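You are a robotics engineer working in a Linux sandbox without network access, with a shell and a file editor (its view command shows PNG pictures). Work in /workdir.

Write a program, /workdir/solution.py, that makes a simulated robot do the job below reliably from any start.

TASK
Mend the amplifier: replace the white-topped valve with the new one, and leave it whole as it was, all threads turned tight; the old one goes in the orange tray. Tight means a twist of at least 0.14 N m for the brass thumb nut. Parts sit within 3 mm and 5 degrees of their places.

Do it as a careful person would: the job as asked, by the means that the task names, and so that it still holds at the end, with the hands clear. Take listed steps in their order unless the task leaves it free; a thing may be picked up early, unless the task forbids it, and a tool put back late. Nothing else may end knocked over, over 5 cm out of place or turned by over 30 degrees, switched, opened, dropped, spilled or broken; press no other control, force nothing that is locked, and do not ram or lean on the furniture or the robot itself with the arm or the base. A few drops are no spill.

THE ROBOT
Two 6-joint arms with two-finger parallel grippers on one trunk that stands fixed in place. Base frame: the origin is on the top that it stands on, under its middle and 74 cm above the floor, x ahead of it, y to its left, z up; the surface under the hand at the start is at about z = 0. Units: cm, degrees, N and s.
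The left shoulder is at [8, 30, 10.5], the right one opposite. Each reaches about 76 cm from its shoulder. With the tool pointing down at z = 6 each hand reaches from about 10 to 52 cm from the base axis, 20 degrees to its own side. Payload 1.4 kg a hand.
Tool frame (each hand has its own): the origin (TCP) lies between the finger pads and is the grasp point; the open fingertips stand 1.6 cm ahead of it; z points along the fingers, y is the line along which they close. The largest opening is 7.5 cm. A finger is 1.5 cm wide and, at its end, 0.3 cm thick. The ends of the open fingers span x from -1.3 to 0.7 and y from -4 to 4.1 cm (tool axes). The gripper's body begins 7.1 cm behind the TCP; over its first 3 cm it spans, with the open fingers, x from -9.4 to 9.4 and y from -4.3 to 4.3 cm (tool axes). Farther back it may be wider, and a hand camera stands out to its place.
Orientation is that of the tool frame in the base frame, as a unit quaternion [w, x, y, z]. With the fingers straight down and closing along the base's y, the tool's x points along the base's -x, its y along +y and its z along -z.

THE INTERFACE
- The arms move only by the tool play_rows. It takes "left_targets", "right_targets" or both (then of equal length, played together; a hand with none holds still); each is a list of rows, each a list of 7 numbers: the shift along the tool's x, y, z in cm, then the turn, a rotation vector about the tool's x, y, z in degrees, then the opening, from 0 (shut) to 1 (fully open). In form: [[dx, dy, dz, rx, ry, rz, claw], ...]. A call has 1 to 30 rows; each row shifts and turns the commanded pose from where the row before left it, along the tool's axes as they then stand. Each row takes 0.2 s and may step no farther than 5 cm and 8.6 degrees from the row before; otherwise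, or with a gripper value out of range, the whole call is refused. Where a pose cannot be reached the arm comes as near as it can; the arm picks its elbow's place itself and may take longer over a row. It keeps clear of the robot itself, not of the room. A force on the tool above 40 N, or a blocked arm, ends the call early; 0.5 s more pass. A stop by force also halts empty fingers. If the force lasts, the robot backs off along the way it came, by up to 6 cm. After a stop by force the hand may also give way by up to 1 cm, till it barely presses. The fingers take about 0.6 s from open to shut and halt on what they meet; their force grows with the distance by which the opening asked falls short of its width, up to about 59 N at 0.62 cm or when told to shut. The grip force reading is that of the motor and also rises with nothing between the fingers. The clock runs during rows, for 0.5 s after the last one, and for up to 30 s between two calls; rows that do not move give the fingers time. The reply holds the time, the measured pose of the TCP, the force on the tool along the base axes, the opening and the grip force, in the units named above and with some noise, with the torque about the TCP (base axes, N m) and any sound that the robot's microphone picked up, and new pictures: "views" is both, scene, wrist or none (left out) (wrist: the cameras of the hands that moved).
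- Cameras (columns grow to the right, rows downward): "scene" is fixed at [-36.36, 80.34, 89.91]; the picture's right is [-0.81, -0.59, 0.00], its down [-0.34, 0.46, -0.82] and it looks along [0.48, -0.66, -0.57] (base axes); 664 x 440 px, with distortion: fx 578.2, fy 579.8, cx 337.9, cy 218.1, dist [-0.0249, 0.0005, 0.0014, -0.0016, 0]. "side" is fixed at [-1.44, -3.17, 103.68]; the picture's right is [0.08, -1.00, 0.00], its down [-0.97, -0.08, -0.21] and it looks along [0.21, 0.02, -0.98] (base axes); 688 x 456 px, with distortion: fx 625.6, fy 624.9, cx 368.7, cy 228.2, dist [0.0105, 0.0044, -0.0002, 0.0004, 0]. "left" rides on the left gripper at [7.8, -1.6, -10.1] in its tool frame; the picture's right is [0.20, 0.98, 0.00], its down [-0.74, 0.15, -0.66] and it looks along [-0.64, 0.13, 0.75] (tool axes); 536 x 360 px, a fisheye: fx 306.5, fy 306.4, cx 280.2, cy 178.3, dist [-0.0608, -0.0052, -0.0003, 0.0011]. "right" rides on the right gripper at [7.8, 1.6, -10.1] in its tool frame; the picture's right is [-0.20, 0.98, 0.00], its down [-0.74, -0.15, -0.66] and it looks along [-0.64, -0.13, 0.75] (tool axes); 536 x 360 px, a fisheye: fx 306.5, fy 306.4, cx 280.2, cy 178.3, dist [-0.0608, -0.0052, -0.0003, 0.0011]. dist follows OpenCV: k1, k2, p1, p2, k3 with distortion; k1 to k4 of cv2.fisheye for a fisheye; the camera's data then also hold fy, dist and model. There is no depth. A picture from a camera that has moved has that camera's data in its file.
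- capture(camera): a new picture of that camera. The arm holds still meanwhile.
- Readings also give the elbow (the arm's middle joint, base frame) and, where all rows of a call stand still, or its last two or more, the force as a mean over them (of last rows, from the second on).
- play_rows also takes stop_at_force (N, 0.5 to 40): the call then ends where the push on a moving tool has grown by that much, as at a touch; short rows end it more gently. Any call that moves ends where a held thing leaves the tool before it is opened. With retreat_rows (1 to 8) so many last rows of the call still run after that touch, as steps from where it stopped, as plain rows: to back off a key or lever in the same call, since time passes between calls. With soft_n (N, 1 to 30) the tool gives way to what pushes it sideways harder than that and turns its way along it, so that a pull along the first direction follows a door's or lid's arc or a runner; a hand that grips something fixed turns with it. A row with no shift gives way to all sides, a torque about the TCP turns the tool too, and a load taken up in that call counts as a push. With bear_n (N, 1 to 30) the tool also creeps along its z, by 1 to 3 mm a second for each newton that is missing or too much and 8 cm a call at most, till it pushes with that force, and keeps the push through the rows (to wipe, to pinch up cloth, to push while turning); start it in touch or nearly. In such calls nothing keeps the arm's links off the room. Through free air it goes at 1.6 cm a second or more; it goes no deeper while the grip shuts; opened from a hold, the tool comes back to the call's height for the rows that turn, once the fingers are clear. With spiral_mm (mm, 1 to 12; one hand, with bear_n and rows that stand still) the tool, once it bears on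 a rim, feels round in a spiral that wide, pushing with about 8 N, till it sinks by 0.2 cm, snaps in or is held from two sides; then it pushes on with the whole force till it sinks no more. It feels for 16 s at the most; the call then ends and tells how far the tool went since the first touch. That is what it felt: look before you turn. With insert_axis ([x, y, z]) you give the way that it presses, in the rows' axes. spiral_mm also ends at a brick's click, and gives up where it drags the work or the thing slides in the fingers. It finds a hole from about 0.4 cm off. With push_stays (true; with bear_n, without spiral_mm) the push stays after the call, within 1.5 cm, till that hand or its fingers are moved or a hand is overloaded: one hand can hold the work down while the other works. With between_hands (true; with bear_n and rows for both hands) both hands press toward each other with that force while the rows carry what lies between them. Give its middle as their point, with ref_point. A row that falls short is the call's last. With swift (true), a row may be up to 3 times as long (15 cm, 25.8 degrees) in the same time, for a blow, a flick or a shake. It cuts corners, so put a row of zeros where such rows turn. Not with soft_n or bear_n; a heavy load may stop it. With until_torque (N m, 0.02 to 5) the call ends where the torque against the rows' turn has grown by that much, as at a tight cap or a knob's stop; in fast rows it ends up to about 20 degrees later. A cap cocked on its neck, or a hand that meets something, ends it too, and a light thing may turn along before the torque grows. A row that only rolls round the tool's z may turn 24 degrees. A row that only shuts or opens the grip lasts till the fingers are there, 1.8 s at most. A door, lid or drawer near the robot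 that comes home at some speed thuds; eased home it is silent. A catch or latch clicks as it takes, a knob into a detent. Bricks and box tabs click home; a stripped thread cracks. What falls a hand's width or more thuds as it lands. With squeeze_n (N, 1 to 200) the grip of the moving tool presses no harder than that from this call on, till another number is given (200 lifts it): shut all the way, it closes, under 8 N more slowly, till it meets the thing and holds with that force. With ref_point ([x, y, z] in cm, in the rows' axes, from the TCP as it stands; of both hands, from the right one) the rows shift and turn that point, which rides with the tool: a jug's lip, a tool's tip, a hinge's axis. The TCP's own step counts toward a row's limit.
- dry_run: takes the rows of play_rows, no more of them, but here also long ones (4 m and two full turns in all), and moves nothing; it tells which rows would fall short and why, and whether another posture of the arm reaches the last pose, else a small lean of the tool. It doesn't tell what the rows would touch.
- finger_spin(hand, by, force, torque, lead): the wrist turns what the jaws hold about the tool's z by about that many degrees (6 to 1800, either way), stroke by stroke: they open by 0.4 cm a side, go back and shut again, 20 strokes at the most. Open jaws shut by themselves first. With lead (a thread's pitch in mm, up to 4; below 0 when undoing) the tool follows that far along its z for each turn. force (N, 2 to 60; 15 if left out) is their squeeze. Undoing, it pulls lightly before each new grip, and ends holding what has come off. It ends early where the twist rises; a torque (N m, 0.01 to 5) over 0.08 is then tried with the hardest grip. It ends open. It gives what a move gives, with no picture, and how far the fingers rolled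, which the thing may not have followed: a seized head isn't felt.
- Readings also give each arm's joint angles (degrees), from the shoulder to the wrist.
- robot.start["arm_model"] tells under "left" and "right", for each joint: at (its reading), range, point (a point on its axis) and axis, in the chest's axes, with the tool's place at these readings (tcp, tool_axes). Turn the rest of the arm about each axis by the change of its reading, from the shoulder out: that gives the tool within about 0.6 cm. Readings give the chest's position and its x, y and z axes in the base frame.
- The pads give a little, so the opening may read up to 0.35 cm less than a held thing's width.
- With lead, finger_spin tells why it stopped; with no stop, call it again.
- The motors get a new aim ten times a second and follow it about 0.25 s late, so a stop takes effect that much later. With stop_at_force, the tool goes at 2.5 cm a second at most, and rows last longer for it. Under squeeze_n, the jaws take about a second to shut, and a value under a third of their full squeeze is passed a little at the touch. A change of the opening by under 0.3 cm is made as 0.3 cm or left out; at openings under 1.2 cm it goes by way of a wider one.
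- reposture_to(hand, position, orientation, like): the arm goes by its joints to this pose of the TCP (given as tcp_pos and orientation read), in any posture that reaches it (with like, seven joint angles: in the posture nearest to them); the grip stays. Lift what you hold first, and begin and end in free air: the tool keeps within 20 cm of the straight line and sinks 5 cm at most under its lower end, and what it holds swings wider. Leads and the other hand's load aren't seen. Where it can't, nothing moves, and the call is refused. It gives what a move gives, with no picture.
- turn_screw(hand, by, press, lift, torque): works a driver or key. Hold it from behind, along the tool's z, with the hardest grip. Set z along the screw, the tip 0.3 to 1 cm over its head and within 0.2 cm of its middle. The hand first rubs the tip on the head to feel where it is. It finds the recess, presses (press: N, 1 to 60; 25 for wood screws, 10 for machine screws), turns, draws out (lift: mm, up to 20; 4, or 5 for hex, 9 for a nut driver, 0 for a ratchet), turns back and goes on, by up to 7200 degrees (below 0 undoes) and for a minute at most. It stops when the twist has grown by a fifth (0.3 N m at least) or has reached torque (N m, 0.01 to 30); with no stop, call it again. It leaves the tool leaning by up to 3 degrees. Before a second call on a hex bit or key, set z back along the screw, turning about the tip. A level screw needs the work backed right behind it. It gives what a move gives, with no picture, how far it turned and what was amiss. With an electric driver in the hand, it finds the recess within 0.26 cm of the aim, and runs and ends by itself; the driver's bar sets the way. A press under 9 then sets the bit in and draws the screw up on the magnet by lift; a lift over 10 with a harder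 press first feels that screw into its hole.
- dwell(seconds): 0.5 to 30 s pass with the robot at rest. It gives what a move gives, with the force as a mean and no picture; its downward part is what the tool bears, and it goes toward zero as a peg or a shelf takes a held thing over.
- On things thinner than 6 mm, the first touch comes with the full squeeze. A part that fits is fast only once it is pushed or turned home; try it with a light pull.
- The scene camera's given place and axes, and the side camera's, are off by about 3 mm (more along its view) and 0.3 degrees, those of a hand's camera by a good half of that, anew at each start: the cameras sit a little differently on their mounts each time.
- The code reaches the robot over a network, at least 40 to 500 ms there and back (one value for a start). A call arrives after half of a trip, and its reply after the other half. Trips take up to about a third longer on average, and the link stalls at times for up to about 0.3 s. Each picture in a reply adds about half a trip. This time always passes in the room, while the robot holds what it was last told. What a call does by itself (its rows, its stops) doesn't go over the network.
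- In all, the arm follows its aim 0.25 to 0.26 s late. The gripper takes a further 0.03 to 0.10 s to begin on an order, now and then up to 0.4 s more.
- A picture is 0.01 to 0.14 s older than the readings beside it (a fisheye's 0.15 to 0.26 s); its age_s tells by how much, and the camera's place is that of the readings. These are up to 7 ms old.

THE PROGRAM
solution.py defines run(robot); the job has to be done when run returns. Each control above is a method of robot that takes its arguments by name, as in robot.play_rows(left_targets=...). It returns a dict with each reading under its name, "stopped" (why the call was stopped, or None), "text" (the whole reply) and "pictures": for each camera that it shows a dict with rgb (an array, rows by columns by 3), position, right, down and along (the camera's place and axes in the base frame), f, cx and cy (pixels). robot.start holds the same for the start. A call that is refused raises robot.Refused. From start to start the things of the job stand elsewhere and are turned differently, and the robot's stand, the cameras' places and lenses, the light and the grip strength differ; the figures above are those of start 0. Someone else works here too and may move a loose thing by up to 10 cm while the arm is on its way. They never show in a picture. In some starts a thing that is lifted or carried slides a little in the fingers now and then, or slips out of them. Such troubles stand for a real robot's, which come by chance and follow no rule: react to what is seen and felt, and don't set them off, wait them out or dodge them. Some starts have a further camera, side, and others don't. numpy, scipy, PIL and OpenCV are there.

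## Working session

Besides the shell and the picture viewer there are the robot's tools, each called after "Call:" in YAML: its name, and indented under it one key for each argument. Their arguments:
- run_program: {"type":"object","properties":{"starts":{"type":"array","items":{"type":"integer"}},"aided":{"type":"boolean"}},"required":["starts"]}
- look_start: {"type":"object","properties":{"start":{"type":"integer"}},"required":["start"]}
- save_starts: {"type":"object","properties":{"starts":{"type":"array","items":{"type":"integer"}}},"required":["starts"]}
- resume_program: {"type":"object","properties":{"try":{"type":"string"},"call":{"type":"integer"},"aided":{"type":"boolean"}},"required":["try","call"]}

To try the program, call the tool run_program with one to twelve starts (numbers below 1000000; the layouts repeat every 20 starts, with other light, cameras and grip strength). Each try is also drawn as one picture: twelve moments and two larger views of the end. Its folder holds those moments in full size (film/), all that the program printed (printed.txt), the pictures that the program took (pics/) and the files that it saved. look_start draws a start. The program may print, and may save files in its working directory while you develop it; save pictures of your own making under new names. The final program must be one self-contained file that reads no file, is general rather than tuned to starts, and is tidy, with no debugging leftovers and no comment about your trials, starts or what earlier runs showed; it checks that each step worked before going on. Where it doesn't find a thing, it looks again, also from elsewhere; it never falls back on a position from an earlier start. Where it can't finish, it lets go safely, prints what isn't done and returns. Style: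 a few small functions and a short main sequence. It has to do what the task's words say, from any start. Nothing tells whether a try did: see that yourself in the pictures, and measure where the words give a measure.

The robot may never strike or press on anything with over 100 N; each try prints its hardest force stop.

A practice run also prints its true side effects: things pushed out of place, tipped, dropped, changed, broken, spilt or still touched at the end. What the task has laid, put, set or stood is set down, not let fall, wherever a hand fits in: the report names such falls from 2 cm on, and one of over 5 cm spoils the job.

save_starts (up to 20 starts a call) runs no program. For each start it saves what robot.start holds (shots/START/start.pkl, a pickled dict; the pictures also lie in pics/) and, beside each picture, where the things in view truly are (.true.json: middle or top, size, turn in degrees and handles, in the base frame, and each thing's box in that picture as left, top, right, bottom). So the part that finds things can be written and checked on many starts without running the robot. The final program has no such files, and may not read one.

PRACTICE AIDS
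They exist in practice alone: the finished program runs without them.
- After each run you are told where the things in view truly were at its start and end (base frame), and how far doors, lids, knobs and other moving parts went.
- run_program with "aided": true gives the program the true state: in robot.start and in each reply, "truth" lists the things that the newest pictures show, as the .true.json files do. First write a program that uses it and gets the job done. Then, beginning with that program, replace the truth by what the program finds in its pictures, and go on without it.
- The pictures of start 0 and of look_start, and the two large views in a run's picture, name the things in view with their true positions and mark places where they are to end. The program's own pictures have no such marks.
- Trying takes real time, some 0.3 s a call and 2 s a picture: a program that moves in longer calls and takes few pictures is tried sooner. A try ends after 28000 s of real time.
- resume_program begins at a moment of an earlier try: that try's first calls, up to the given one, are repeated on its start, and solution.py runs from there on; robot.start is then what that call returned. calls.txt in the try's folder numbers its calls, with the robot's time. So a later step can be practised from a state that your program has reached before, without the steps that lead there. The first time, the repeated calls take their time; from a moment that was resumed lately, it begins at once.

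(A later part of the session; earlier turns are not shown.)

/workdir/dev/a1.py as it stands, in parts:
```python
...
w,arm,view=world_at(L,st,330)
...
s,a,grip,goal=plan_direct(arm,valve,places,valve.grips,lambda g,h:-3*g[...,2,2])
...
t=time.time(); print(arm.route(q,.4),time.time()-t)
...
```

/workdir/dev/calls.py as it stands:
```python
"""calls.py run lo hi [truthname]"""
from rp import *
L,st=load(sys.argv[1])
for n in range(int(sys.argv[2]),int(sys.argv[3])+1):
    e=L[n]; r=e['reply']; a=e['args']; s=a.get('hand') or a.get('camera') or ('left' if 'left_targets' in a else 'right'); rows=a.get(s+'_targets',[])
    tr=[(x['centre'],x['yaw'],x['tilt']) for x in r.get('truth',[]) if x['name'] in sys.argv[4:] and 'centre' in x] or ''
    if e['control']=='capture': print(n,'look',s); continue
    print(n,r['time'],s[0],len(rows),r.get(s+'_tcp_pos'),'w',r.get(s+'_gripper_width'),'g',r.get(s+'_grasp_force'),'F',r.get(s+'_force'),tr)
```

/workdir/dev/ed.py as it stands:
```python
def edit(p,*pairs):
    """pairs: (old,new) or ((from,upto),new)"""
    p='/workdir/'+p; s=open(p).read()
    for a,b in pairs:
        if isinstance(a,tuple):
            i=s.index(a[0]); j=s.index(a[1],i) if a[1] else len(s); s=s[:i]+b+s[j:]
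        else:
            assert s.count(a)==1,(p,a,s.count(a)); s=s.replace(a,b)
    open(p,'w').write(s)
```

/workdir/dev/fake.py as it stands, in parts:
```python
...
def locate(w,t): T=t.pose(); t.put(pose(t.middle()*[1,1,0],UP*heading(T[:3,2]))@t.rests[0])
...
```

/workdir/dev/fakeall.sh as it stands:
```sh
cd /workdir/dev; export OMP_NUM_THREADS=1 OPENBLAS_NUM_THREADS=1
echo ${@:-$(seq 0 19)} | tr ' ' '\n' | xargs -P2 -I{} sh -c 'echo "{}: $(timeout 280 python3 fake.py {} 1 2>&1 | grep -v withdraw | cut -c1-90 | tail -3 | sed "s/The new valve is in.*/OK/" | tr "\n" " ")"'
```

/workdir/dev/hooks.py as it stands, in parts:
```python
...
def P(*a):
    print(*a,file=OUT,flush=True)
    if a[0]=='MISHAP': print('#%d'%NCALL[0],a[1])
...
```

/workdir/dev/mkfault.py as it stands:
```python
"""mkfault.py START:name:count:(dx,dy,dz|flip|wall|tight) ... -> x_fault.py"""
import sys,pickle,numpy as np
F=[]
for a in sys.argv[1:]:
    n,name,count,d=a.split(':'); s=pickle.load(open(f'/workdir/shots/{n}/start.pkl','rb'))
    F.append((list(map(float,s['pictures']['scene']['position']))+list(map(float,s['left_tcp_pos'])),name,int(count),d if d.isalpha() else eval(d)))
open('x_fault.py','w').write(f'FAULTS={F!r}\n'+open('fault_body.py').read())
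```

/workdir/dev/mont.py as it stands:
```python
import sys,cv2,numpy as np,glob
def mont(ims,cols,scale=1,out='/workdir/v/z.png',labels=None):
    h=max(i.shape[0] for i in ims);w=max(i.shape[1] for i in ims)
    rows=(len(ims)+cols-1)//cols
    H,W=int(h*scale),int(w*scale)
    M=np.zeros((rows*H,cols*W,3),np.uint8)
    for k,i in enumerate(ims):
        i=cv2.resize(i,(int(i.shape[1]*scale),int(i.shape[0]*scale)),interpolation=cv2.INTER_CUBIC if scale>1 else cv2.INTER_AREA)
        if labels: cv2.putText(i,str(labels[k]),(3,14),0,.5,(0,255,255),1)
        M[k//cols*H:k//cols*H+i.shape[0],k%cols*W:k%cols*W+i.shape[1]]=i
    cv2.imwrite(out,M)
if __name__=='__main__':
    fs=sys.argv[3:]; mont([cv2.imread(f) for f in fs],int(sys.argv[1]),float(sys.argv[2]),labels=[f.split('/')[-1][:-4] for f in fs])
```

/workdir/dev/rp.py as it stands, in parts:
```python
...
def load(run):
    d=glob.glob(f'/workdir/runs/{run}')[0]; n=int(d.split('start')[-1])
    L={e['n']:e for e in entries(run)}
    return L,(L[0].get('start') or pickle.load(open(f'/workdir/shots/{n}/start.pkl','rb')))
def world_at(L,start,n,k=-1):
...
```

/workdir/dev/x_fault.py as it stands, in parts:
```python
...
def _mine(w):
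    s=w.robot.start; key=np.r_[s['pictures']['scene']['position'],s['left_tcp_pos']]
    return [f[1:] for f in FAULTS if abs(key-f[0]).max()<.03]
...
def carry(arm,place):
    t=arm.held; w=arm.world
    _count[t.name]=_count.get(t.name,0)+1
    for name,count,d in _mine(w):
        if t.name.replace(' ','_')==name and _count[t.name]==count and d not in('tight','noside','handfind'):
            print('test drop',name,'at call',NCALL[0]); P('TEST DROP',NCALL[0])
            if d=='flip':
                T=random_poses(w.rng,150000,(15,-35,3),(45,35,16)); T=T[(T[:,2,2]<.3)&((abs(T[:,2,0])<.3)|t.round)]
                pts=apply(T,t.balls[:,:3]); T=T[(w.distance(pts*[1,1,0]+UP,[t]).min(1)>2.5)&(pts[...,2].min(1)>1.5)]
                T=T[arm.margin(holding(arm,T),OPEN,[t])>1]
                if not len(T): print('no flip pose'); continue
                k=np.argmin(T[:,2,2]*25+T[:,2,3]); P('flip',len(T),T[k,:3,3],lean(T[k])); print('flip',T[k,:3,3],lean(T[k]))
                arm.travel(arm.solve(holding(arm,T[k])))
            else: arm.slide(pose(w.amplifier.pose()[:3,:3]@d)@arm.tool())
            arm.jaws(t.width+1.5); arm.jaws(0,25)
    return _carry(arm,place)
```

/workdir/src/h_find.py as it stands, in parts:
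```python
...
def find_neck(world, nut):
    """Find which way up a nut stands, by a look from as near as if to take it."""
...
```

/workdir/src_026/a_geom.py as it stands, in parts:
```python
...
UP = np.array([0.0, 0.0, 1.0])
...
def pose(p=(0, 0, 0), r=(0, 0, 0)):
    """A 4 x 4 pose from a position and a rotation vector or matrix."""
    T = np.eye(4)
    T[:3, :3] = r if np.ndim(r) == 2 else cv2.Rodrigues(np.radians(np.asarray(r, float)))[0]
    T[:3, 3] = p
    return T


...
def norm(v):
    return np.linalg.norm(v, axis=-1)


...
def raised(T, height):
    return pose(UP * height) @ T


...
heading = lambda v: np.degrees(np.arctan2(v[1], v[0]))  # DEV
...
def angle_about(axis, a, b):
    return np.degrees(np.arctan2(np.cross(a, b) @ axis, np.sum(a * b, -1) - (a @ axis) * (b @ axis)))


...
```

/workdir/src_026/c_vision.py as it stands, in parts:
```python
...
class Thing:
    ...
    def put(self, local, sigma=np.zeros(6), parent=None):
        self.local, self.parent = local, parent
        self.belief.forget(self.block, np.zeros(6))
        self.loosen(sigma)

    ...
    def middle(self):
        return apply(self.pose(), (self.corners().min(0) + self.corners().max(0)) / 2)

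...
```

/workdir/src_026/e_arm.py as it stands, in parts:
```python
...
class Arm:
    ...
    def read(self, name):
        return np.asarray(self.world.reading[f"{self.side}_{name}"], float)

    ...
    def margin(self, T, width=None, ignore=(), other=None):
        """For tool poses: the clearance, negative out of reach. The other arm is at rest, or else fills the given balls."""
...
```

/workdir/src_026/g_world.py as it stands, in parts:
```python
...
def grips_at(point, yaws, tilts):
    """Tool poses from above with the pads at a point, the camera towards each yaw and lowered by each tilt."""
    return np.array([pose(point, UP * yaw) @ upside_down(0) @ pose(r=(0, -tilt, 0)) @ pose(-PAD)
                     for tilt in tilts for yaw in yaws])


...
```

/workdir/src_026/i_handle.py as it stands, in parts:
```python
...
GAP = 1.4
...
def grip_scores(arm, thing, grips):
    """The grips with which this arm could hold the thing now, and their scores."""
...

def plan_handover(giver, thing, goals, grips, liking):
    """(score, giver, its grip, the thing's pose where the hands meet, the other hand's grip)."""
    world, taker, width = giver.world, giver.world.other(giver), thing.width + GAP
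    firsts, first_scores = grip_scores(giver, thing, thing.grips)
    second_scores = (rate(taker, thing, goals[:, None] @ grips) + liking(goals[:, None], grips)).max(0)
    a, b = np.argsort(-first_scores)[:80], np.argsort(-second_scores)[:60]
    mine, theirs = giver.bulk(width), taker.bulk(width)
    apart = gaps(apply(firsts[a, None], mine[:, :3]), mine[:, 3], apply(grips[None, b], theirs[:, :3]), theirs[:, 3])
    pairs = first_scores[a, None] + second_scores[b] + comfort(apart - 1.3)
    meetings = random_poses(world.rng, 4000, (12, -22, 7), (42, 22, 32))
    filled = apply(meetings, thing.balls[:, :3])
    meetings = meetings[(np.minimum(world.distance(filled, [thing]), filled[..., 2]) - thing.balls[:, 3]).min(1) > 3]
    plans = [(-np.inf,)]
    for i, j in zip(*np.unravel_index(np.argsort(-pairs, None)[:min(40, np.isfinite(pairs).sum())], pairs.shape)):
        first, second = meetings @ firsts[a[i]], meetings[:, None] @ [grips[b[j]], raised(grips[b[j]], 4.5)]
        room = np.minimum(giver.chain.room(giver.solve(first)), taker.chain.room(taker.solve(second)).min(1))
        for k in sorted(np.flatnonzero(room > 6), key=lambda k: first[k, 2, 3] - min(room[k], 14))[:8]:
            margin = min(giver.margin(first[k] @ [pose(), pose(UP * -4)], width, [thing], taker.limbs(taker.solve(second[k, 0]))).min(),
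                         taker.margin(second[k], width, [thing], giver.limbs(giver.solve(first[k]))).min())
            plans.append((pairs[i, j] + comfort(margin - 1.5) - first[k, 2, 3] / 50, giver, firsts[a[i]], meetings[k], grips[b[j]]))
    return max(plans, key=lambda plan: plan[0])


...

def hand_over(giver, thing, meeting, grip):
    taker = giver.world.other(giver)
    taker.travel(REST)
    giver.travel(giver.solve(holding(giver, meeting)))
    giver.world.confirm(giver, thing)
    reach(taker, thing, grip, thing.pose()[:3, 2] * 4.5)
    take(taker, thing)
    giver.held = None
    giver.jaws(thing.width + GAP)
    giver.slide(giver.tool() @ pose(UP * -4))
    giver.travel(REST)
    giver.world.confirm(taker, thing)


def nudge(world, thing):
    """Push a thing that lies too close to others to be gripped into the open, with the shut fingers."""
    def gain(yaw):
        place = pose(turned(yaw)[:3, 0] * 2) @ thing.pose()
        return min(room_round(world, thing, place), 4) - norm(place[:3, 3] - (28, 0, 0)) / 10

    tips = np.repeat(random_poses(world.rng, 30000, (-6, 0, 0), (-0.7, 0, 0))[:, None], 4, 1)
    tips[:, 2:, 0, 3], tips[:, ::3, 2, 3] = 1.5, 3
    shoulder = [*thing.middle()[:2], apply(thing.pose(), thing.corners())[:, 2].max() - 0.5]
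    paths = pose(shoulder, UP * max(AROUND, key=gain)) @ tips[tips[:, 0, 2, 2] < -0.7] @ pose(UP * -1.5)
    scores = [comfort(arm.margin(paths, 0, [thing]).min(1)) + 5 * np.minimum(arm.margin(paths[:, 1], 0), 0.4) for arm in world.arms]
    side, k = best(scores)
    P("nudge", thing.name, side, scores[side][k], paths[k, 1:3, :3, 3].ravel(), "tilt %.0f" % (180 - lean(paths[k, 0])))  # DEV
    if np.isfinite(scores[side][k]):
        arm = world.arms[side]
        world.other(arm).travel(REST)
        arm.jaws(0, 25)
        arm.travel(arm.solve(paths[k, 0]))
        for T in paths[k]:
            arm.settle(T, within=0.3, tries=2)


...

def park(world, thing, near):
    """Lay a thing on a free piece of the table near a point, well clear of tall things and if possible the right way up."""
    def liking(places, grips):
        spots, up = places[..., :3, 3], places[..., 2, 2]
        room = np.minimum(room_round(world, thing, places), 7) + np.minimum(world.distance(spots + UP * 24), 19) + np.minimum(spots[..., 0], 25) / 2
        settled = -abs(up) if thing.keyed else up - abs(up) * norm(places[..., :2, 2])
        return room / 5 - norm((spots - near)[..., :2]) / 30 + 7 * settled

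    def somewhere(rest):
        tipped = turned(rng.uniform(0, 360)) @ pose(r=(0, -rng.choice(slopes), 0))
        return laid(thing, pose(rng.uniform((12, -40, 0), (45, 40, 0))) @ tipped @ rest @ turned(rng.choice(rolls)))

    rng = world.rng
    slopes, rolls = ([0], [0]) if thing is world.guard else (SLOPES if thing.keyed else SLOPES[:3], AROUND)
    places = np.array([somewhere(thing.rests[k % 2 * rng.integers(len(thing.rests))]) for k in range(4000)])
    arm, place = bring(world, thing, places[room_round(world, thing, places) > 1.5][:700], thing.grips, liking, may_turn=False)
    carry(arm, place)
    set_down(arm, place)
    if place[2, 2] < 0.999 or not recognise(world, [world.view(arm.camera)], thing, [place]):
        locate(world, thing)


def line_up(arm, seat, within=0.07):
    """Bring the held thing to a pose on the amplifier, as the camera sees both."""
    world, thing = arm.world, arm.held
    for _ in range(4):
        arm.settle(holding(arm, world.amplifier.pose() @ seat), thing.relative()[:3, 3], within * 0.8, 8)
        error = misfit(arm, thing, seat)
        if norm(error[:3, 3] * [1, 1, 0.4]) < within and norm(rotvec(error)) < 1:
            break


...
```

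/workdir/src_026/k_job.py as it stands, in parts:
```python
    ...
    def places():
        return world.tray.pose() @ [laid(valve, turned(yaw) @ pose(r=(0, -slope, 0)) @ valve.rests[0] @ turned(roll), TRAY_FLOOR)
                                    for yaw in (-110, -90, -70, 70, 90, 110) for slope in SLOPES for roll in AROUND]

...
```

```bash
cd /workdir/dev; grep -c "find_neck" ../src/h_find.py; for s in 35 30; do grep -A3 "TEST DROP" ../runs/025_start$s/log.txt | cut -c1-200; n=$(grep "TEST DROP" ../runs/025_start$s/log.txt | awk '{print $3}'); python3 calls.py 025_start$s $n $((n+7)) | cut -c1-120; done
```

```text
2
TEST DROP 301
flip 3 [ 23.58 -34.52   8.11] 78.47057283712131
  #303 play_rows 611.3 ['the left upper arm leant on something, up to 39 N', 'hardest press of base, trunk or arm so far: 39 N']
  #304 play_rows 612.5 ['the left upper arm leant on something, up to 37 N', 'hardest press of base, trunk or arm so far: 39 N']
301 look left
302 609.8 l 30 [26.19, -32.27, 11.79] w 5.16 g 45.8 F [-9.3, 14.2, -0.6] 
303 611.3 l 4 [25.43, -33.49, 12.26] w 5.16 g 45.4 F [-11.4, 25.5, 5.8] 
304 612.5 l 1 [25.47, -33.57, 12.48] w 6.67 g 0.8 F [-5.9, 17.0, 5.0] 
305 614.2 l 1 [25.47, -33.57, 12.45] w 5.18 g 22.5 F [-10.4, 24.0, 5.0] 
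306 621.1 l 30 [30.6, 19.46, 38.2] w 5.18 g 23.1 F [0.8, 1.2, -0.3] 
307 625.7 l 19 [24.11, 25.53, 5.18] w 5.18 g 23.2 F [0.8, 2.2, 1.2] 
308 look left
TEST DROP 256
flip 1 [ 41.49 -28.6    8.64] 77.2537377762524
  #262 look ri ampli 0.00/0 valve 0.00/0 valve 0.00/0 valve 0.00/0 guard 0.89/653
recognise guard [0.97] [ 22.51 -26.51   1.4 ] lean 0
256 look right
257 533.8 r 30 [44.76, -20.46, 38.86] w 5.16 g 48.1 F [0.2, -1.0, -1.4] 
258 538.0 r 18 [41.02, -28.64, 8.55] w 5.16 g 48.5 F [-0.3, 0.0, 2.0] 
259 539.0 r 1 [41.0, -28.66, 8.48] w 6.67 g 0.3 F [0.7, 0.2, 2.3] 
260 540.6 r 1 [40.98, -28.67, 8.37] w 5.18 g 23.6 F [0.6, -0.9, 1.0] 
261 550.1 r 25 [22.72, -26.17, 5.23] w 5.18 g 23.6 F [0.3, 1.2, -1.6] 
262 look right
263 552.0 r 5 [22.63, -26.19, 2.47] w 5.18 g 23.5 F [0.0, 1.1, 1.4] 
```

```bash
cd /workdir/dev; cat >> fault_body.py <<'E'
_take_off=take_off
def take_off(w,t):
    inv_=[f for f in _mine(w) if f[2]=='invert' and f[0]==t.name.replace(' ','_') and (t is w.guard or t is w.nuts[f[1]])]
    _take_off(w,t) if t.parent or not inv_ else None
    if inv_ and _count.get('inv',0)<3:
        _count['inv']=_count.get('inv',0)+1
        for _ in range(4):
            if t.pose()[2,2]<-.9: print('test: inverted',t.name,NCALL[0]); break
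            P('TEST INVERT',NCALL[0]); park_inverted(w,t,t.middle())
E
sed -i "s/d not in('tight','noside','handfind')/d not in('tight','noside','handfind','invert')/" fault_body.py
cat >> mkfault.py <<'E'
s=open('../src/i_handle.py').read(); s=s[s.index('def park('):s.index('def line_up')]
s=s.replace('def park(','def park_inverted(').replace('else up - abs','else -up - abs').replace('may_turn=False','may_turn=thing is world.guard').replace('thing.rests[k % 2 * rng.integers(len(thing.rests))]','thing.rests[rng.integers(1,len(thing.rests)) if k%2 else 1]')
open('x_fault.py','a').write(s)
E
python3 mkfault.py 20:guard:0:invert 23:guard:0:invert 26:guard:0:invert 31:guard:0:invert 22:thumb_nut:0:invert 25:thumb_nut:1:invert 27:thumb_nut:0:invert 33:thumb_nut:1:invert "38:x:0:noside" "24:thumb_nut:3:(0,0,8)" "36:guard:2:(0,0,9)" "32:new_valve:1:(0,0,0.1)" ; sed -i 's/^//' x_fault.py; python3 mkfault.py 20:guard:0:invert 23:guard:0:invert 26:guard:0:invert 31:guard:0:invert 22:thumb_nut:0:invert 25:thumb_nut:1:invert 27:thumb_nut:0:invert 33:thumb_nut:1:invert "38:x:0:noside" "24:thumb_nut:3:(0,0,8)" "36:guard:2:(0,0,9)" "32:thumb_nut:4:(0,0,10)"; python3 build.py x_fault.py; export OMP_NUM_THREADS=1; (timeout 250 python3 fake.py 20 1 2>&1 | tail -4 | cut -c1-200) & (timeout 250 python3 fake.py 22 1 2>&1 | tail -4 | cut -c1-200); wait
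```

```text
The new valve is in, the guard is on, both nuts are tight and the old valve lies in the tray.
cpu 17 s, memory 287 MB
 sim 628 cpu 17 calls 424
#521 no way to bring the guard to its place
The amplifier is not mended; stopped at put guard on: no way to bring the guard to its place.
cpu 86 s, memory 436 MB
 sim 926 cpu 86 calls 525
```

```bash
cd /workdir/dev; cat fake.py | head -70; export OMP_NUM_THREADS=1; timeout 250 python3 fake.py 20 2000 2>&1 | grep -E "guard|handover|TEST|=====|MISHAP" | grep -v "look " | cut -c1-220 | head -50
```

```text
"""fake.py start: runs solution.py on a kinematic stand-in (no vision, no physics)"""
import sys,os,json,glob,pickle,time
D='/tmp/fake/'+sys.argv[1]; os.makedirs(D,exist_ok=True); os.chdir(D)
exec(compile(open('/workdir/solution.py').read(),'/workdir/solution.py','exec'))
def all_truth(n):
    out={}
    for m in (n,(n+20)%40):
        for f in glob.glob(f'/workdir/shots/{m}/pics/*.true.json'):
            j=json.load(open(f))
            for t in (j if isinstance(j,list) else j.get('things',[])):
                if 'centre' in t: out[t['name'],tuple(t['centre'])]=t
    return list(out.values())
class Fake:
    class Refused(Exception): pass
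    def __init__(s,n):
        s.start=pickle.load(open(f'/workdir/shots/{n}/start.pkl','rb')); s.start['truth']=all_truth(n); s.t=0
        s.cmd={h:tool_pose(s.start,h) for h in ('left','right')}; s.ch={h:Chain(s.start,h) for h in s.cmd}; s.q={h:s.ch[h].solve(s.cmd[h]) for h in s.cmd}; s.w={h:7.5 for h in s.cmd}; s.thick={h:0 for h in s.cmd}
    def resume(s):
        import base64,zlib
        st=pickle.loads(zlib.decompress(base64.b64decode(CKPT)))['state']; s.start.update(st['reading'])
        for h,a in zip(s.cmd,st['arms']): s.cmd[h]=a['command']; s.q[h]=s.ch[h].solve(tool_pose(s.start,h)); s.w[h]=s.start[h+'_gripper_width']
    def reply(s):
        r=dict(time=round(s.t,1),stopped=None,text='',pictures={})
        for h in s.cmd:
            T=s.ch[h].tool(s.q[h]); r[h+'_tcp_pos']=T[:3,3].tolist(); r[h+'_orientation']=np.roll(Rotation.from_matrix(T[:3,:3]).as_quat(),1).tolist(); r[h+'_gripper_width']=s.w[h]
        return r
    def play_rows(s,**k):
        for h in s.cmd:
            rows=k.get(h+'_targets',[]); assert len(rows)<=30
            for r in rows:
                f=3 if k.get('swift') else 1; assert norm(np.array(r[:3]))<=5*f and norm(np.array(r[3:6]))<=8.6*f and 0<=r[6]<=1,r
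                s.cmd[h]=s.cmd[h]@pose(r[:3],r[3:6]); c=s.ch[h].solve(s.cmd[h]); s.q[h]=np.clip(s.q[h],c-FRICTION,c+FRICTION); s.w[h]=r[6]*7.5 or s.thick[h]; s.t+=.2
        s.t+=.7; return s.reply()
    def dwell(s,seconds): return s.reply()
    def reposture_to(s,**k): return s.reply()
    def capture(s,camera): return dict(stopped=None,text='',pictures={camera:s.start['pictures'][camera]})
def _match(w,view,things):
    for t in things: w.belief.forget(t.block,np.zeros(6))
    return {t:.9 for t in things}
World.match=_match
NAMES={'amplifier':'valve amplifier','tray':'orange tray','valve holder':'valve holder','new valve':'valve'}
def candidates(views,thing):
    g=[t for t in TRUTH if t['name']==NAMES[thing.name] and (t['name']!='valve' or t['centre'][2]<3)]
    if not g: h=[t for t in TRUTH if t['name']=='valve holder'][0]['centre']; g=[dict(centre=(h[0],h[1]+44),yaw=20)]
    g=g[0]; return [pose([*g['centre'][:2],0],UP*(g['yaw']+90*(thing.name=='new valve')))]
def recognise(w,views,thing,poses,askew=0): list(views); thing.put(poses[0]); w.chart([]); return True
def carve(heights,view):
    g=GRID[::2,::2]; H=np.zeros_like(heights); h=[t for t in TRUTH if t['name']=='valve holder'][0]['centre']
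    H[(g[...,1]<h[1]-21)|(g[...,0]>h[0]+25)]=28
    for t in TRUTH:
        if 'leaflet' in t['name'] or 'micro' in t['name'] or 'foam' in t['name']:
            d=g-t['centre']
            if 'leaflet' in t['name']: H=np.maximum(H,((abs(d[...,1])<20)*np.clip((d[...,0]+7)*3.3,0,28)).astype(int))
            else: H[norm(d[...,:2])<3]=8
    d=g-h-[20,23,0]; H=np.maximum(H,((abs(d[...,1])<20)*np.clip((d[...,0]+8)*3.3,0,28)).astype(int))
    for y in (-30,30): H[(abs(g[...,0]-6)<5)&(abs(g[...,1]-y)<10)]=4
    H[norm(g)<6]=12
    return H
def pick_out_old_valve(w): w.old=w.valves[1]
def check_places(w,s): pass
def locate(w,t): T=t.pose(); t.put(pose(t.middle()*[1,1,0],UP*heading(T[:3,2]))@t.rests[0])
_clamp=clamp
def clamp(arm,thing,*a): arm.world.robot.thick[arm.side]=thing.width-.1; _clamp(arm,thing,*a)
_stroke=stroke
def stroke(arm,nut,grips,way,s): _stroke(arm,nut,grips,way,s); nut.local=nut.local.copy(); nut.local[2,3]=np.clip(nut.local[2,3]+way*.3,14.8,15.4)
Arm.press=lambda a,T,p,f:a.slide(T)
_tight=is_tight
def white_in_tray(w): look_at(w,w.tray.middle(),27); return True
def find_roll(w,v): v.put(v.relative()@turned(100))
def is_tight(a,n,g): _tight(a,n,g); return True
#277 no way to bring the guard to its place
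#305 no way to bring the guard to its place
#399 no way to bring the guard to its place
#422 no way to bring the guard to its place
#446 no way to bring the guard to its place
#471 no way to bring the guard to its place
#495 no way to bring the guard to its place
#521 no way to bring the guard to its place
The amplifier is not mended; stopped at put guard on: no way to bring the guard to its place.
===== look_round 0 t 9.6 call 4
===== take_off 0 t 102.7 call 48
===== take_off 0 t 187.4 call 100
===== take_off 0 t 273.3 call 154
direct guard 9.94 left [-0.45 -0.    0.36] tilt 15 [37.01 -3.6   1.4 ] lean 0
direct guard 11.47 left [-0.45  0.    0.36] tilt 15 [37.01 -3.6   1.4 ] lean 0
TEST INVERT 171
direct guard -inf left [-0.67 -0.    0.37] tilt 30 [39.06 -4.11  0.01] lean 180
handover 9.001480604172109 ('right', 'tilt 30 cam 0.5', array([37.23, 19.74, 20.69]), array([ 0.25, -0.86, -0.45]), 'tilt 150 yaw 0')
direct guard -inf left [0.33 0.   0.57] tilt 30 [39.06 -4.11  0.01] lean 180
handover 10.236160742257933 ('right', 'tilt 30 cam 0.5', array([30.27, -1.86, 22.87]), array([-0.17, -0.99,  0.02]), 'tilt 150 yaw 0')
direct guard 10.99 left [-5.33  0.   -1.76] tilt 150 [43.45 38.71  0.01] lean 180
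TEST INVERT 202
direct guard -inf left [-0.45 -0.    0.36] tilt 15 [43.59 36.89  0.01] lean 180
handover 7.480759083969301 ('left', 'tilt 15 cam -0.3', array([29.8 , 11.29, 27.47]), array([-0.32,  0.95,  0.01]), 'tilt 150 yaw -180')
direct guard -inf left [-0.45  0.    0.36] tilt 15 [43.59 36.89  0.01] lean 180
handover 9.220903262332655 ('left', 'tilt 15 cam -0.3', array([29.73,  2.17, 25.01]), array([ 0.03,  1.  , -0.06]), 'tilt 150 yaw -180')
MISHAP no free way for the right arm [('take_off', 1941), ('park_inverted', 1957), ('bring', 1509), ('hand_over', 1462), ('reach', 1410), ('travel', 738)]
===== take_off 1 t 381.4 call 214
direct guard 11.62 left [-0.45  0.    0.36] tilt 15 [44.08 39.84  1.4 ] lean 0
TEST INVERT 226
direct guard -inf left [-0.33  0.    0.57] tilt 30 [ 38.21 -12.02   0.01] lean 180
handover 7.557031789896314 ('left', 'tilt 30 cam -0.5', array([35.64,  6.6 , 30.13]), array([-0.67,  0.66, -0.34]), 'tilt 150 yaw 0')
direct guard -inf left [-0.74 -0.02  0.23] tilt 30 [ 38.21 -12.02   0.01] lean 180
handover 9.162712065170783 ('left', 'tilt 30 cam -0.5', array([13.1 ,  4.42, 28.3 ]), array([0.26, 0.92, 0.28]), 'tilt 150 yaw 0')
direct guard 10.69 right [ 6.67  0.   -1.77] tilt 150 [37.43  0.02  0.01] lean 180
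TEST INVERT 255
direct guard -inf left [-0.33  0.    0.57] tilt 30 [44.81 37.44  0.01] lean 180
handover -inf []
direct guard -inf left [-0.33  0.    0.57] tilt 30 [42.09 38.39  0.01] lean 180
handover -inf []
nudge guard 1 -0.39499147500932413 [38.23 -0.08  2.4  35.78 -0.08  2.4 ] tilt 7
MISHAP no way to bring the guard to its place [('take_off', 1941), ('park_inverted', 1957), ('bring', 1513), ('park', 1561), ('bring', 1519)]
===== take_off 2 t 493.0 call 277
TEST INVERT 281
direct guard -inf left [-0.33  0.    0.57] tilt 30 [ 13.66 -16.26   0.01] lean 180
handover -inf []
direct guard -inf left [-0.33  0.    0.57] tilt 30 [ 44.81 -31.23   1.4 ] lean 0
handover -inf []
nudge guard 0 -0.3565891474945695 [39.15  0.11  2.41 35.89  0.11  2.41] tilt 4
MISHAP no way to bring the guard to its place [('take_off', 1941), ('park_inverted', 1957), ('bring', 1513), ('park', 1561), ('bring', 1519)]
```

```bash
cd /workdir/dev; python3 - <<'E'
s=open('fake.py').read()
s=s.replace("def locate(w,t): T=t.pose(); t.put(pose(t.middle()*[1,1,0],UP*heading(T[:3,2]))@t.rests[0])","""def locate(w,t):
    T=t.pose(); k=0 if t.keyed or T[2,2]>.7 else 1 if T[2,2]<-.7 else 2
    if t is not w.guard: t.put(pose(t.middle()*[1,1,0],UP*heading(T[:3,2]))@t.rests[k])
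    if t.round and k<2: find_neck(w,t); t.put(pose(t.middle()*[1,1,0])@t.rests[k])""")
open('fake.py','w').write(s)
E
sed -i 's/tail -3/tail -5/' fakeall.sh; bash fakeall.sh 20 23 26 31 22 25 27 33
```

```text
20: test: inverted guard 202 OK cpu 29 s, memory 370 MB  sim 664 cpu 29 calls 408 
26: test: inverted guard 200 OK cpu 32 s, memory 401 MB  sim 634 cpu 32 calls 404 
23: #206 no free way for the left arm #230 no free way for the left arm OK cpu 103 s, memory 422 MB  sim 673 cpu 104 calls 444 
31: #185 no free way for the left arm test: inverted guard 229 OK cpu 53 s, memory 406 MB  sim 709 cpu 54 calls 446 
22: test: inverted thumb nut 136 OK cpu 21 s, memory 274 MB  sim 664 cpu 21 calls 443 
25: #444 no way to bring the thumb nut to its place #552 no way to bring the thumb nut to its place OK cpu 33 s, memory 262 MB  sim 874 cpu 33 calls 606 
27: test: inverted thumb nut 135 #389 no way to bring the thumb nut to its place OK cpu 30 s, memory 273 MB  sim 787 cpu 30 calls 526 
33: test: inverted thumb nut 203 OK cpu 23 s, memory 273 MB  sim 678 cpu 23 calls 448 
```

```bash
cd /workdir/dev; cat >> mkfault.py <<'E'
s=open('../src/i_handle.py').read()
a=s[s.index('def plan_handover('):s.index('def clamp')]; b=s[s.index('def hand_over('):s.index('def nudge')]
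open('x_fault.py','a').write(a.replace('raised(grips[b[j]], 4.5)','raised(grips[b[j]], -4.5*np.sign(grips[b[j]][2,2]))')+b.replace('* 4.5','* -4.5*np.sign(grip[2,2])'))
E
grep -E "thumb nut|TEST|=====|MISHAP" /tmp/fake/25/log.txt | grep -v "look " | cut -c1-150 | sed -n 5,60p
```

```text
direct thumb nut 13.90 right [ 0.48 -0.    1.85] tilt 17 [ 25.29 -31.21   0.01] lean 0
TEST INVERT 154
direct thumb nut 1.09 right [ 0.28 -0.    2.13] tilt 27 [ 31.09 -35.18   0.86] lean 70
direct thumb nut 2.42 right [0.27 0.   2.13] tilt 27 [ 31.09 -35.18   0.86] lean 70
TEST INVERT 170
direct thumb nut 8.31 right [-0.98 -0.    0.07] tilt 117 [ 31.6  -34.49   1.73] lean 160
direct thumb nut 11.29 right [-0.98 -0.    0.07] tilt 117 [ 27.67 -30.07   1.73] lean 160
===== take_off 0 t 317.1 call 187
===== pick_out_old_valve 0 t 342.0 call 203
===== put_in_tray 0 t 342.0 call 203
===== plug_in 0 t 378.4 call 225
===== put_guard_on 0 t 430.6 call 262
===== put_nut_on 0 t 459.5 call 283
direct thumb nut -2.27 left [-0.25 -0.25  1.91] tilt 9 [21.8   3.31 15.4 ] lean 0
direct thumb nut -0.89 left [-0.25 -0.25  1.91] tilt 9 [21.8   3.31 15.4 ] lean 0
 lowered thumb nut 0 -0.3
===== put_nut_on 0 t 524.5 call 337
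direct thumb nut -inf left [0.35 0.   1.91] tilt 9 [ 23.83 -15.98  15.4 ] lean 0
direct thumb nut 1.60 right [-0.73 -0.42 -0.22] tilt 135 [ 25.59 -34.57   1.38] lean 104
direct thumb nut 3.22 right [-0.74 -0.43 -0.22] tilt 135 [ 25.59 -34.57   1.38] lean 104
direct thumb nut -inf left [0.35 0.   1.91] tilt 9 [ 23.83 -15.98  15.4 ] lean 0
direct thumb nut 5.79 right [-1.    0.    0.95] tilt 90 [ 36.82 -23.21   0.98] lean 80
direct thumb nut 6.81 right [-1.    0.    0.95] tilt 90 [ 28.84 -30.25   1.06] lean 90
direct thumb nut -inf left [0.35 0.   1.91] tilt 9 [ 23.83 -15.98  15.4 ] lean 0
direct thumb nut 5.64 right [-1.    0.    0.95] tilt 90 [ 39.75 -18.44   0.94] lean 76
direct thumb nut 6.37 right [-1.    0.    0.95] tilt 90 [ 39.75 -18.44   0.94] lean 76
direct thumb nut -inf left [0.35 0.   1.91] tilt 9 [ 23.83 -15.98  15.4 ] lean 0
direct thumb nut 4.52 right [-1.    0.    0.95] tilt 90 [ 40.36 -17.03   1.05] lean 90
direct thumb nut 6.49 right [-1.   -0.    0.95] tilt 90 [ 40.36 -17.03   1.05] lean 90
direct thumb nut -inf left [0.35 0.   1.91] tilt 9 [ 23.83 -15.98  15.4 ] lean 0
direct thumb nut 5.44 right [-1.    0.    0.95] tilt 90 [ 29.96 -36.4    1.06] lean 90
direct thumb nut 6.65 right [-1.    0.    0.95] tilt 90 [ 26.94 -28.47   1.06] lean 90
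direct thumb nut -inf left [0.35 0.   1.91] tilt 9 [ 23.83 -15.98  15.4 ] lean 0
direct thumb nut 4.53 right [-1.02  0.    1.11] tilt 81 [ 33.24 -30.07   1.  ] lean 83
direct thumb nut 5.65 right [-1.02  0.    1.11] tilt 81 [ 33.24 -30.07   1.  ] lean 83
MISHAP no way to bring the thumb nut to its place [('put_nut_on', 1813), ('bring', 1519)]
===== put_nut_on 1 t 672.4 call 444
direct thumb nut -inf left [0.35 0.   1.91] tilt 9 [ 23.83 -15.98  15.4 ] lean 0
direct thumb nut 5.27 right [-1.    0.    0.55] tilt 90 [ 40.78 -14.71   1.06] lean 90
direct thumb nut 6.30 right [-1.06  0.06  0.5 ] tilt 90 [ 40.78 -14.71   1.06] lean 90
direct thumb nut -inf left [0.35 0.   1.91] tilt 9 [ 23.83 -15.98  15.4 ] lean 0
direct thumb nut 4.56 right [-1.    0.    0.55] tilt 90 [ 33.   -39.68   1.06] lean 90
direct thumb nut 6.51 right [-0.98  0.06  0.61] tilt 90 [ 24.05 -34.04   1.06] lean 90
direct thumb nut -inf left [0.35 0.   1.91] tilt 9 [ 23.83 -15.98  15.4 ] lean 0
direct thumb nut 5.64 right [-1.    0.    1.35] tilt 90 [ 36.63 -24.     1.06] lean 90
direct thumb nut 6.53 right [-0.91 -0.09  1.34] tilt 90 [ 36.63 -24.     1.06] lean 90
direct thumb nut -inf left [0.35 0.   1.91] tilt 9 [ 23.83 -15.98  15.4 ] lean 0
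direct thumb nut 5.29 right [-0.96  0.    1.5 ] tilt 81 [ 25.59 -27.28   0.94] lean 76
direct thumb nut 6.58 right [-0.88  0.02  1.5 ] tilt 81 [ 30.52 -31.61   0.98] lean 80
direct thumb nut -inf left [0.35 0.   1.91] tilt 9 [ 23.83 -15.98  15.4 ] lean 0
direct thumb nut 9.84 right [-0.57  0.    2.  ] tilt 45 [ 19.57 -34.75   0.11] lean 10
direct thumb nut 12.43 right [-0.58  0.04  2.11] tilt 45 [ 23.88 -28.73   0.1 ] lean 10
direct thumb nut -2.28 right [-0.31  0.18  1.91] tilt 9 [ 23.83 -15.98  15.4 ] lean 0
MISHAP no way to bring the thumb nut to its place [('put_nut_on', 1813), ('bring', 1519)]
===== put_nut_on 2 t 806.7 call 552
direct thumb nut -0.81 right [-0.28  0.28  2.02] tilt 9 [ 23.83 -15.98  15.4 ] lean 0
```

```bash
cd /workdir/dev; cat > nu2.py <<'E'
from rp import *
import lib; lib.P=lambda *a:None
L,st=load('026_start105'); w,_,_=world_at(L,st,490); nut=w.nuts[1]; arm=w.arms[1]
tilt=np.degrees(np.arccos(-nut.grips[:,2,2]))
for spot in ((22,-28),(28,-30),(34,-22),(42,-16),(20,-38)):
    row=[]
    for a in range(0,360,30):
        nut.put(pose((*spot,0),UP*a)@nut.rests[2]); s=grip_scores(arm,nut,nut.grips)[1]; ok=np.isfinite(s)
        row.append('%3.0f'%tilt[ok].min() if ok.any() else '  -')
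    print(spot,*row)
E
python3 nu2.py
```

```text
(22, -28)  54  54  81  90  63  72  99  99  72  54  54  54
(28, -30)  72  54  63  72  81  63  72  63  45  54  54  72
(34, -22)  72  63  90  72  90  99  45  45  45  45  63  72
(42, -16)   -  99  90  63  45  81   -  45  45  54  45  90
(20, -38)  54  54  54  45  81  99  99  72  54  81  72  54
```

```bash
cd /workdir/dev; cat > e7.py <<'E'
from ed import edit
edit('src/i_handle.py',
("def park(world, thing, near):",
'''def can_be_righted(world, nut, places):
    """Whether a nut that lies on its side at these poses can be taken from its top, so that it can be stood up."""
    yaws = angle_about(UP, np.eye(3)[0], -places[:, :3, 2])
    T = np.array([grips_at([*place[:2, 3], 1], [yaw], [-45]) for place, yaw in zip(places, yaws)])
    return np.any([arm.margin(T, nut.width + GAP, [nut]) > 0.2 for arm in world.arms], 0) & (abs(places[:, 2:3, 2]) < 0.7)


def park(world, thing, near):'''),
('''        return room / 5 - norm((spots - near)[..., :2]) / 30 + 7 * settled
''','''        righted = thing.round and can_be_righted(world, thing, places[:, 0])
        return room / 5 - norm((spots - near)[..., :2]) / 30 + 7 * settled + 2.5 * righted
'''))
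E
python3 e7.py
cat > mk27.sh <<'E'
python3 mkfault.py 20:guard:0:invert 23:guard:0:invert 26:guard:0:invert 31:guard:0:invert 22:thumb_nut:0:invert 25:thumb_nut:1:invert 27:thumb_nut:0:invert 33:thumb_nut:1:invert "38:x:0:noside" "24:thumb_nut:3:(0,0,8)" "36:guard:2:(0,0,9)" "32:thumb_nut:4:(0,0,10)"; sed -i 's/ + 2.5 \* righted//' x_fault.py; python3 build.py x_fault.py
E
bash mk27.sh; bash fakeall.sh 22 25 27 33 23 31; for s in 22 25 27 33; do echo "-- $s"; awk '/===== put_nut/{f=1} f&&/direct thumb/&&!/-inf/{print}' /tmp/fake/$s/log.txt | sed 's/.*tilt/tilt/' | awk 'NR%2==0' | tr '\n' ';'; echo; done
```

```text
22: test: inverted thumb nut 136 OK cpu 21 s, memory 287 MB  sim 664 cpu 21 calls 443 
25: #444 no way to bring the thumb nut to its place #552 no way to bring the thumb nut to its place OK cpu 33 s, memory 264 MB  sim 874 cpu 33 calls 606 
27: test: inverted thumb nut 135 #389 no way to bring the thumb nut to its place OK cpu 29 s, memory 262 MB  sim 787 cpu 29 calls 526 
33: test: inverted thumb nut 203 OK cpu 23 s, memory 268 MB  sim 678 cpu 23 calls 448 
23: test: inverted guard 198 OK cpu 27 s, memory 441 MB  sim 613 cpu 28 calls 402 
31: test: inverted guard 203 OK cpu 24 s, memory 440 MB  sim 636 cpu 24 calls 405 
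-- 22
tilt 144 [21.43 34.91  1.5 ] lean 110;tilt 108 [21.23 30.59  1.06] lean 90;tilt 63 [22.86 11.02  0.21] lean 20;tilt 9 [12.84  3.64 15.4 ] lean 0;tilt 13 [ 15.21 -15.62  15.4 ] lean 0;
-- 25
tilt 9 [21.8   3.31 15.4 ] lean 0;tilt 135 [ 25.59 -34.57   1.38] lean 104;tilt 90 [ 28.84 -30.25   1.06] lean 90;tilt 90 [ 39.75 -18.44   0.94] lean 76;tilt 90 [ 40.36 -17.03   1.05] lean 90;tilt 90 [ 26.94 -28.47   1.06] lean 90;tilt 81 [ 33.24 -30.07   1.  ] lean 83;tilt 90 [ 40.78 -14.71   1.06] lean 90;tilt 90 [ 24.05 -34.04   1.06] lean 90;tilt 90 [ 36.63 -24.     1.06] lean 90;tilt 81 [ 30.52 -31.61   0.98] lean 80;tilt 45 [ 23.88 -28.73   0.1 ] lean 10;tilt 9 [ 23.83 -15.98  15.4 ] lean 0;
-- 27
tilt 135 [ 36.66 -10.72   1.23] lean 97;tilt 126 [ 36.82 -23.21   0.98] lean 80;tilt 90 [ 39.75 -18.44   0.94] lean 76;tilt 90 [ 40.36 -17.03   1.05] lean 90;tilt 90 [ 37.73 -13.34   0.98] lean 80;tilt 90 [ 38.27 -19.32   1.06] lean 90;tilt 45 [ 36.5  -14.13   0.1 ] lean 10;tilt 17 [24.89  6.15 15.4 ] lean 0;tilt 9 [ 20.85 -12.82  15.4 ] lean 0;
-- 33
tilt 9 [26.51  5.31 15.4 ] lean 0;tilt 135 [19.44 35.11  1.3 ] lean 100;tilt 63 [24.81 16.79  0.21] lean 20;tilt 13 [ 30.21 -13.73  15.4 ] lean 0;
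```

```bash
cd /workdir/dev; python3 - <<'E'
from ed import edit
edit('src/i_handle.py',("np.eye(3)[0], -places[:, :3, 2])","np.eye(3)[0], places[:, :3, 2])"),("[yaw], [-45])","[yaw], [42])"))
E
bash mk27.sh; bash fakeall.sh 22 25 27 33; for s in 22 25 27 33; do echo "-- $s"; awk '/===== put_nut/{f=1} f&&/direct thumb/&&!/-inf/{print}' /tmp/fake/$s/log.txt | sed 's/.*tilt/tilt/' | awk 'NR%2==0' | tr '\n' ';'; echo; done
```

```text
22: test: inverted thumb nut 136 OK cpu 19 s, memory 279 MB  sim 679 cpu 19 calls 458 
25: test: inverted thumb nut 187 OK cpu 22 s, memory 276 MB  sim 675 cpu 22 calls 455 
27: test: inverted thumb nut 135 OK cpu 21 s, memory 275 MB  sim 672 cpu 21 calls 443 
33: test: inverted thumb nut 203 OK cpu 20 s, memory 275 MB  sim 668 cpu 20 calls 445 
-- 22
tilt 144 [21.43 34.91  1.5 ] lean 110;tilt 108 [21.23 30.59  1.06] lean 90;tilt 90 [29.41 33.04  0.94] lean 76;tilt 45 [19.8 26.9  0.1] lean 10;tilt 9 [12.84  3.64 15.4 ] lean 0;tilt 13 [ 15.21 -15.62  15.4 ] lean 0;
-- 25
tilt 9 [21.8   3.31 15.4 ] lean 0;tilt 135 [39.68 -1.76  1.37] lean 104;tilt 81 [ 26.09 -33.79   0.98] lean 80;tilt 90 [ 31.99 -27.59   1.06] lean 90;tilt 45 [ 22.41 -25.24   0.1 ] lean 10;tilt 9 [ 23.83 -15.98  15.4 ] lean 0;
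-- 27
tilt 135 [ 36.66 -10.72   1.23] lean 97;tilt 90 [ 30.61 -34.52   1.06] lean 90;tilt 54 [ 42.4  -14.43   0.21] lean 20;tilt 17 [24.89  6.15 15.4 ] lean 0;tilt 9 [ 20.85 -12.82  15.4 ] lean 0;
-- 33
tilt 9 [26.51  5.31 15.4 ] lean 0;tilt 144 [20.51 20.8   1.5 ] lean 110;tilt 45 [ 19.06 -23.47   0.1 ] lean 10;tilt 9 [ 30.21 -13.73  15.4 ] lean 0;
```

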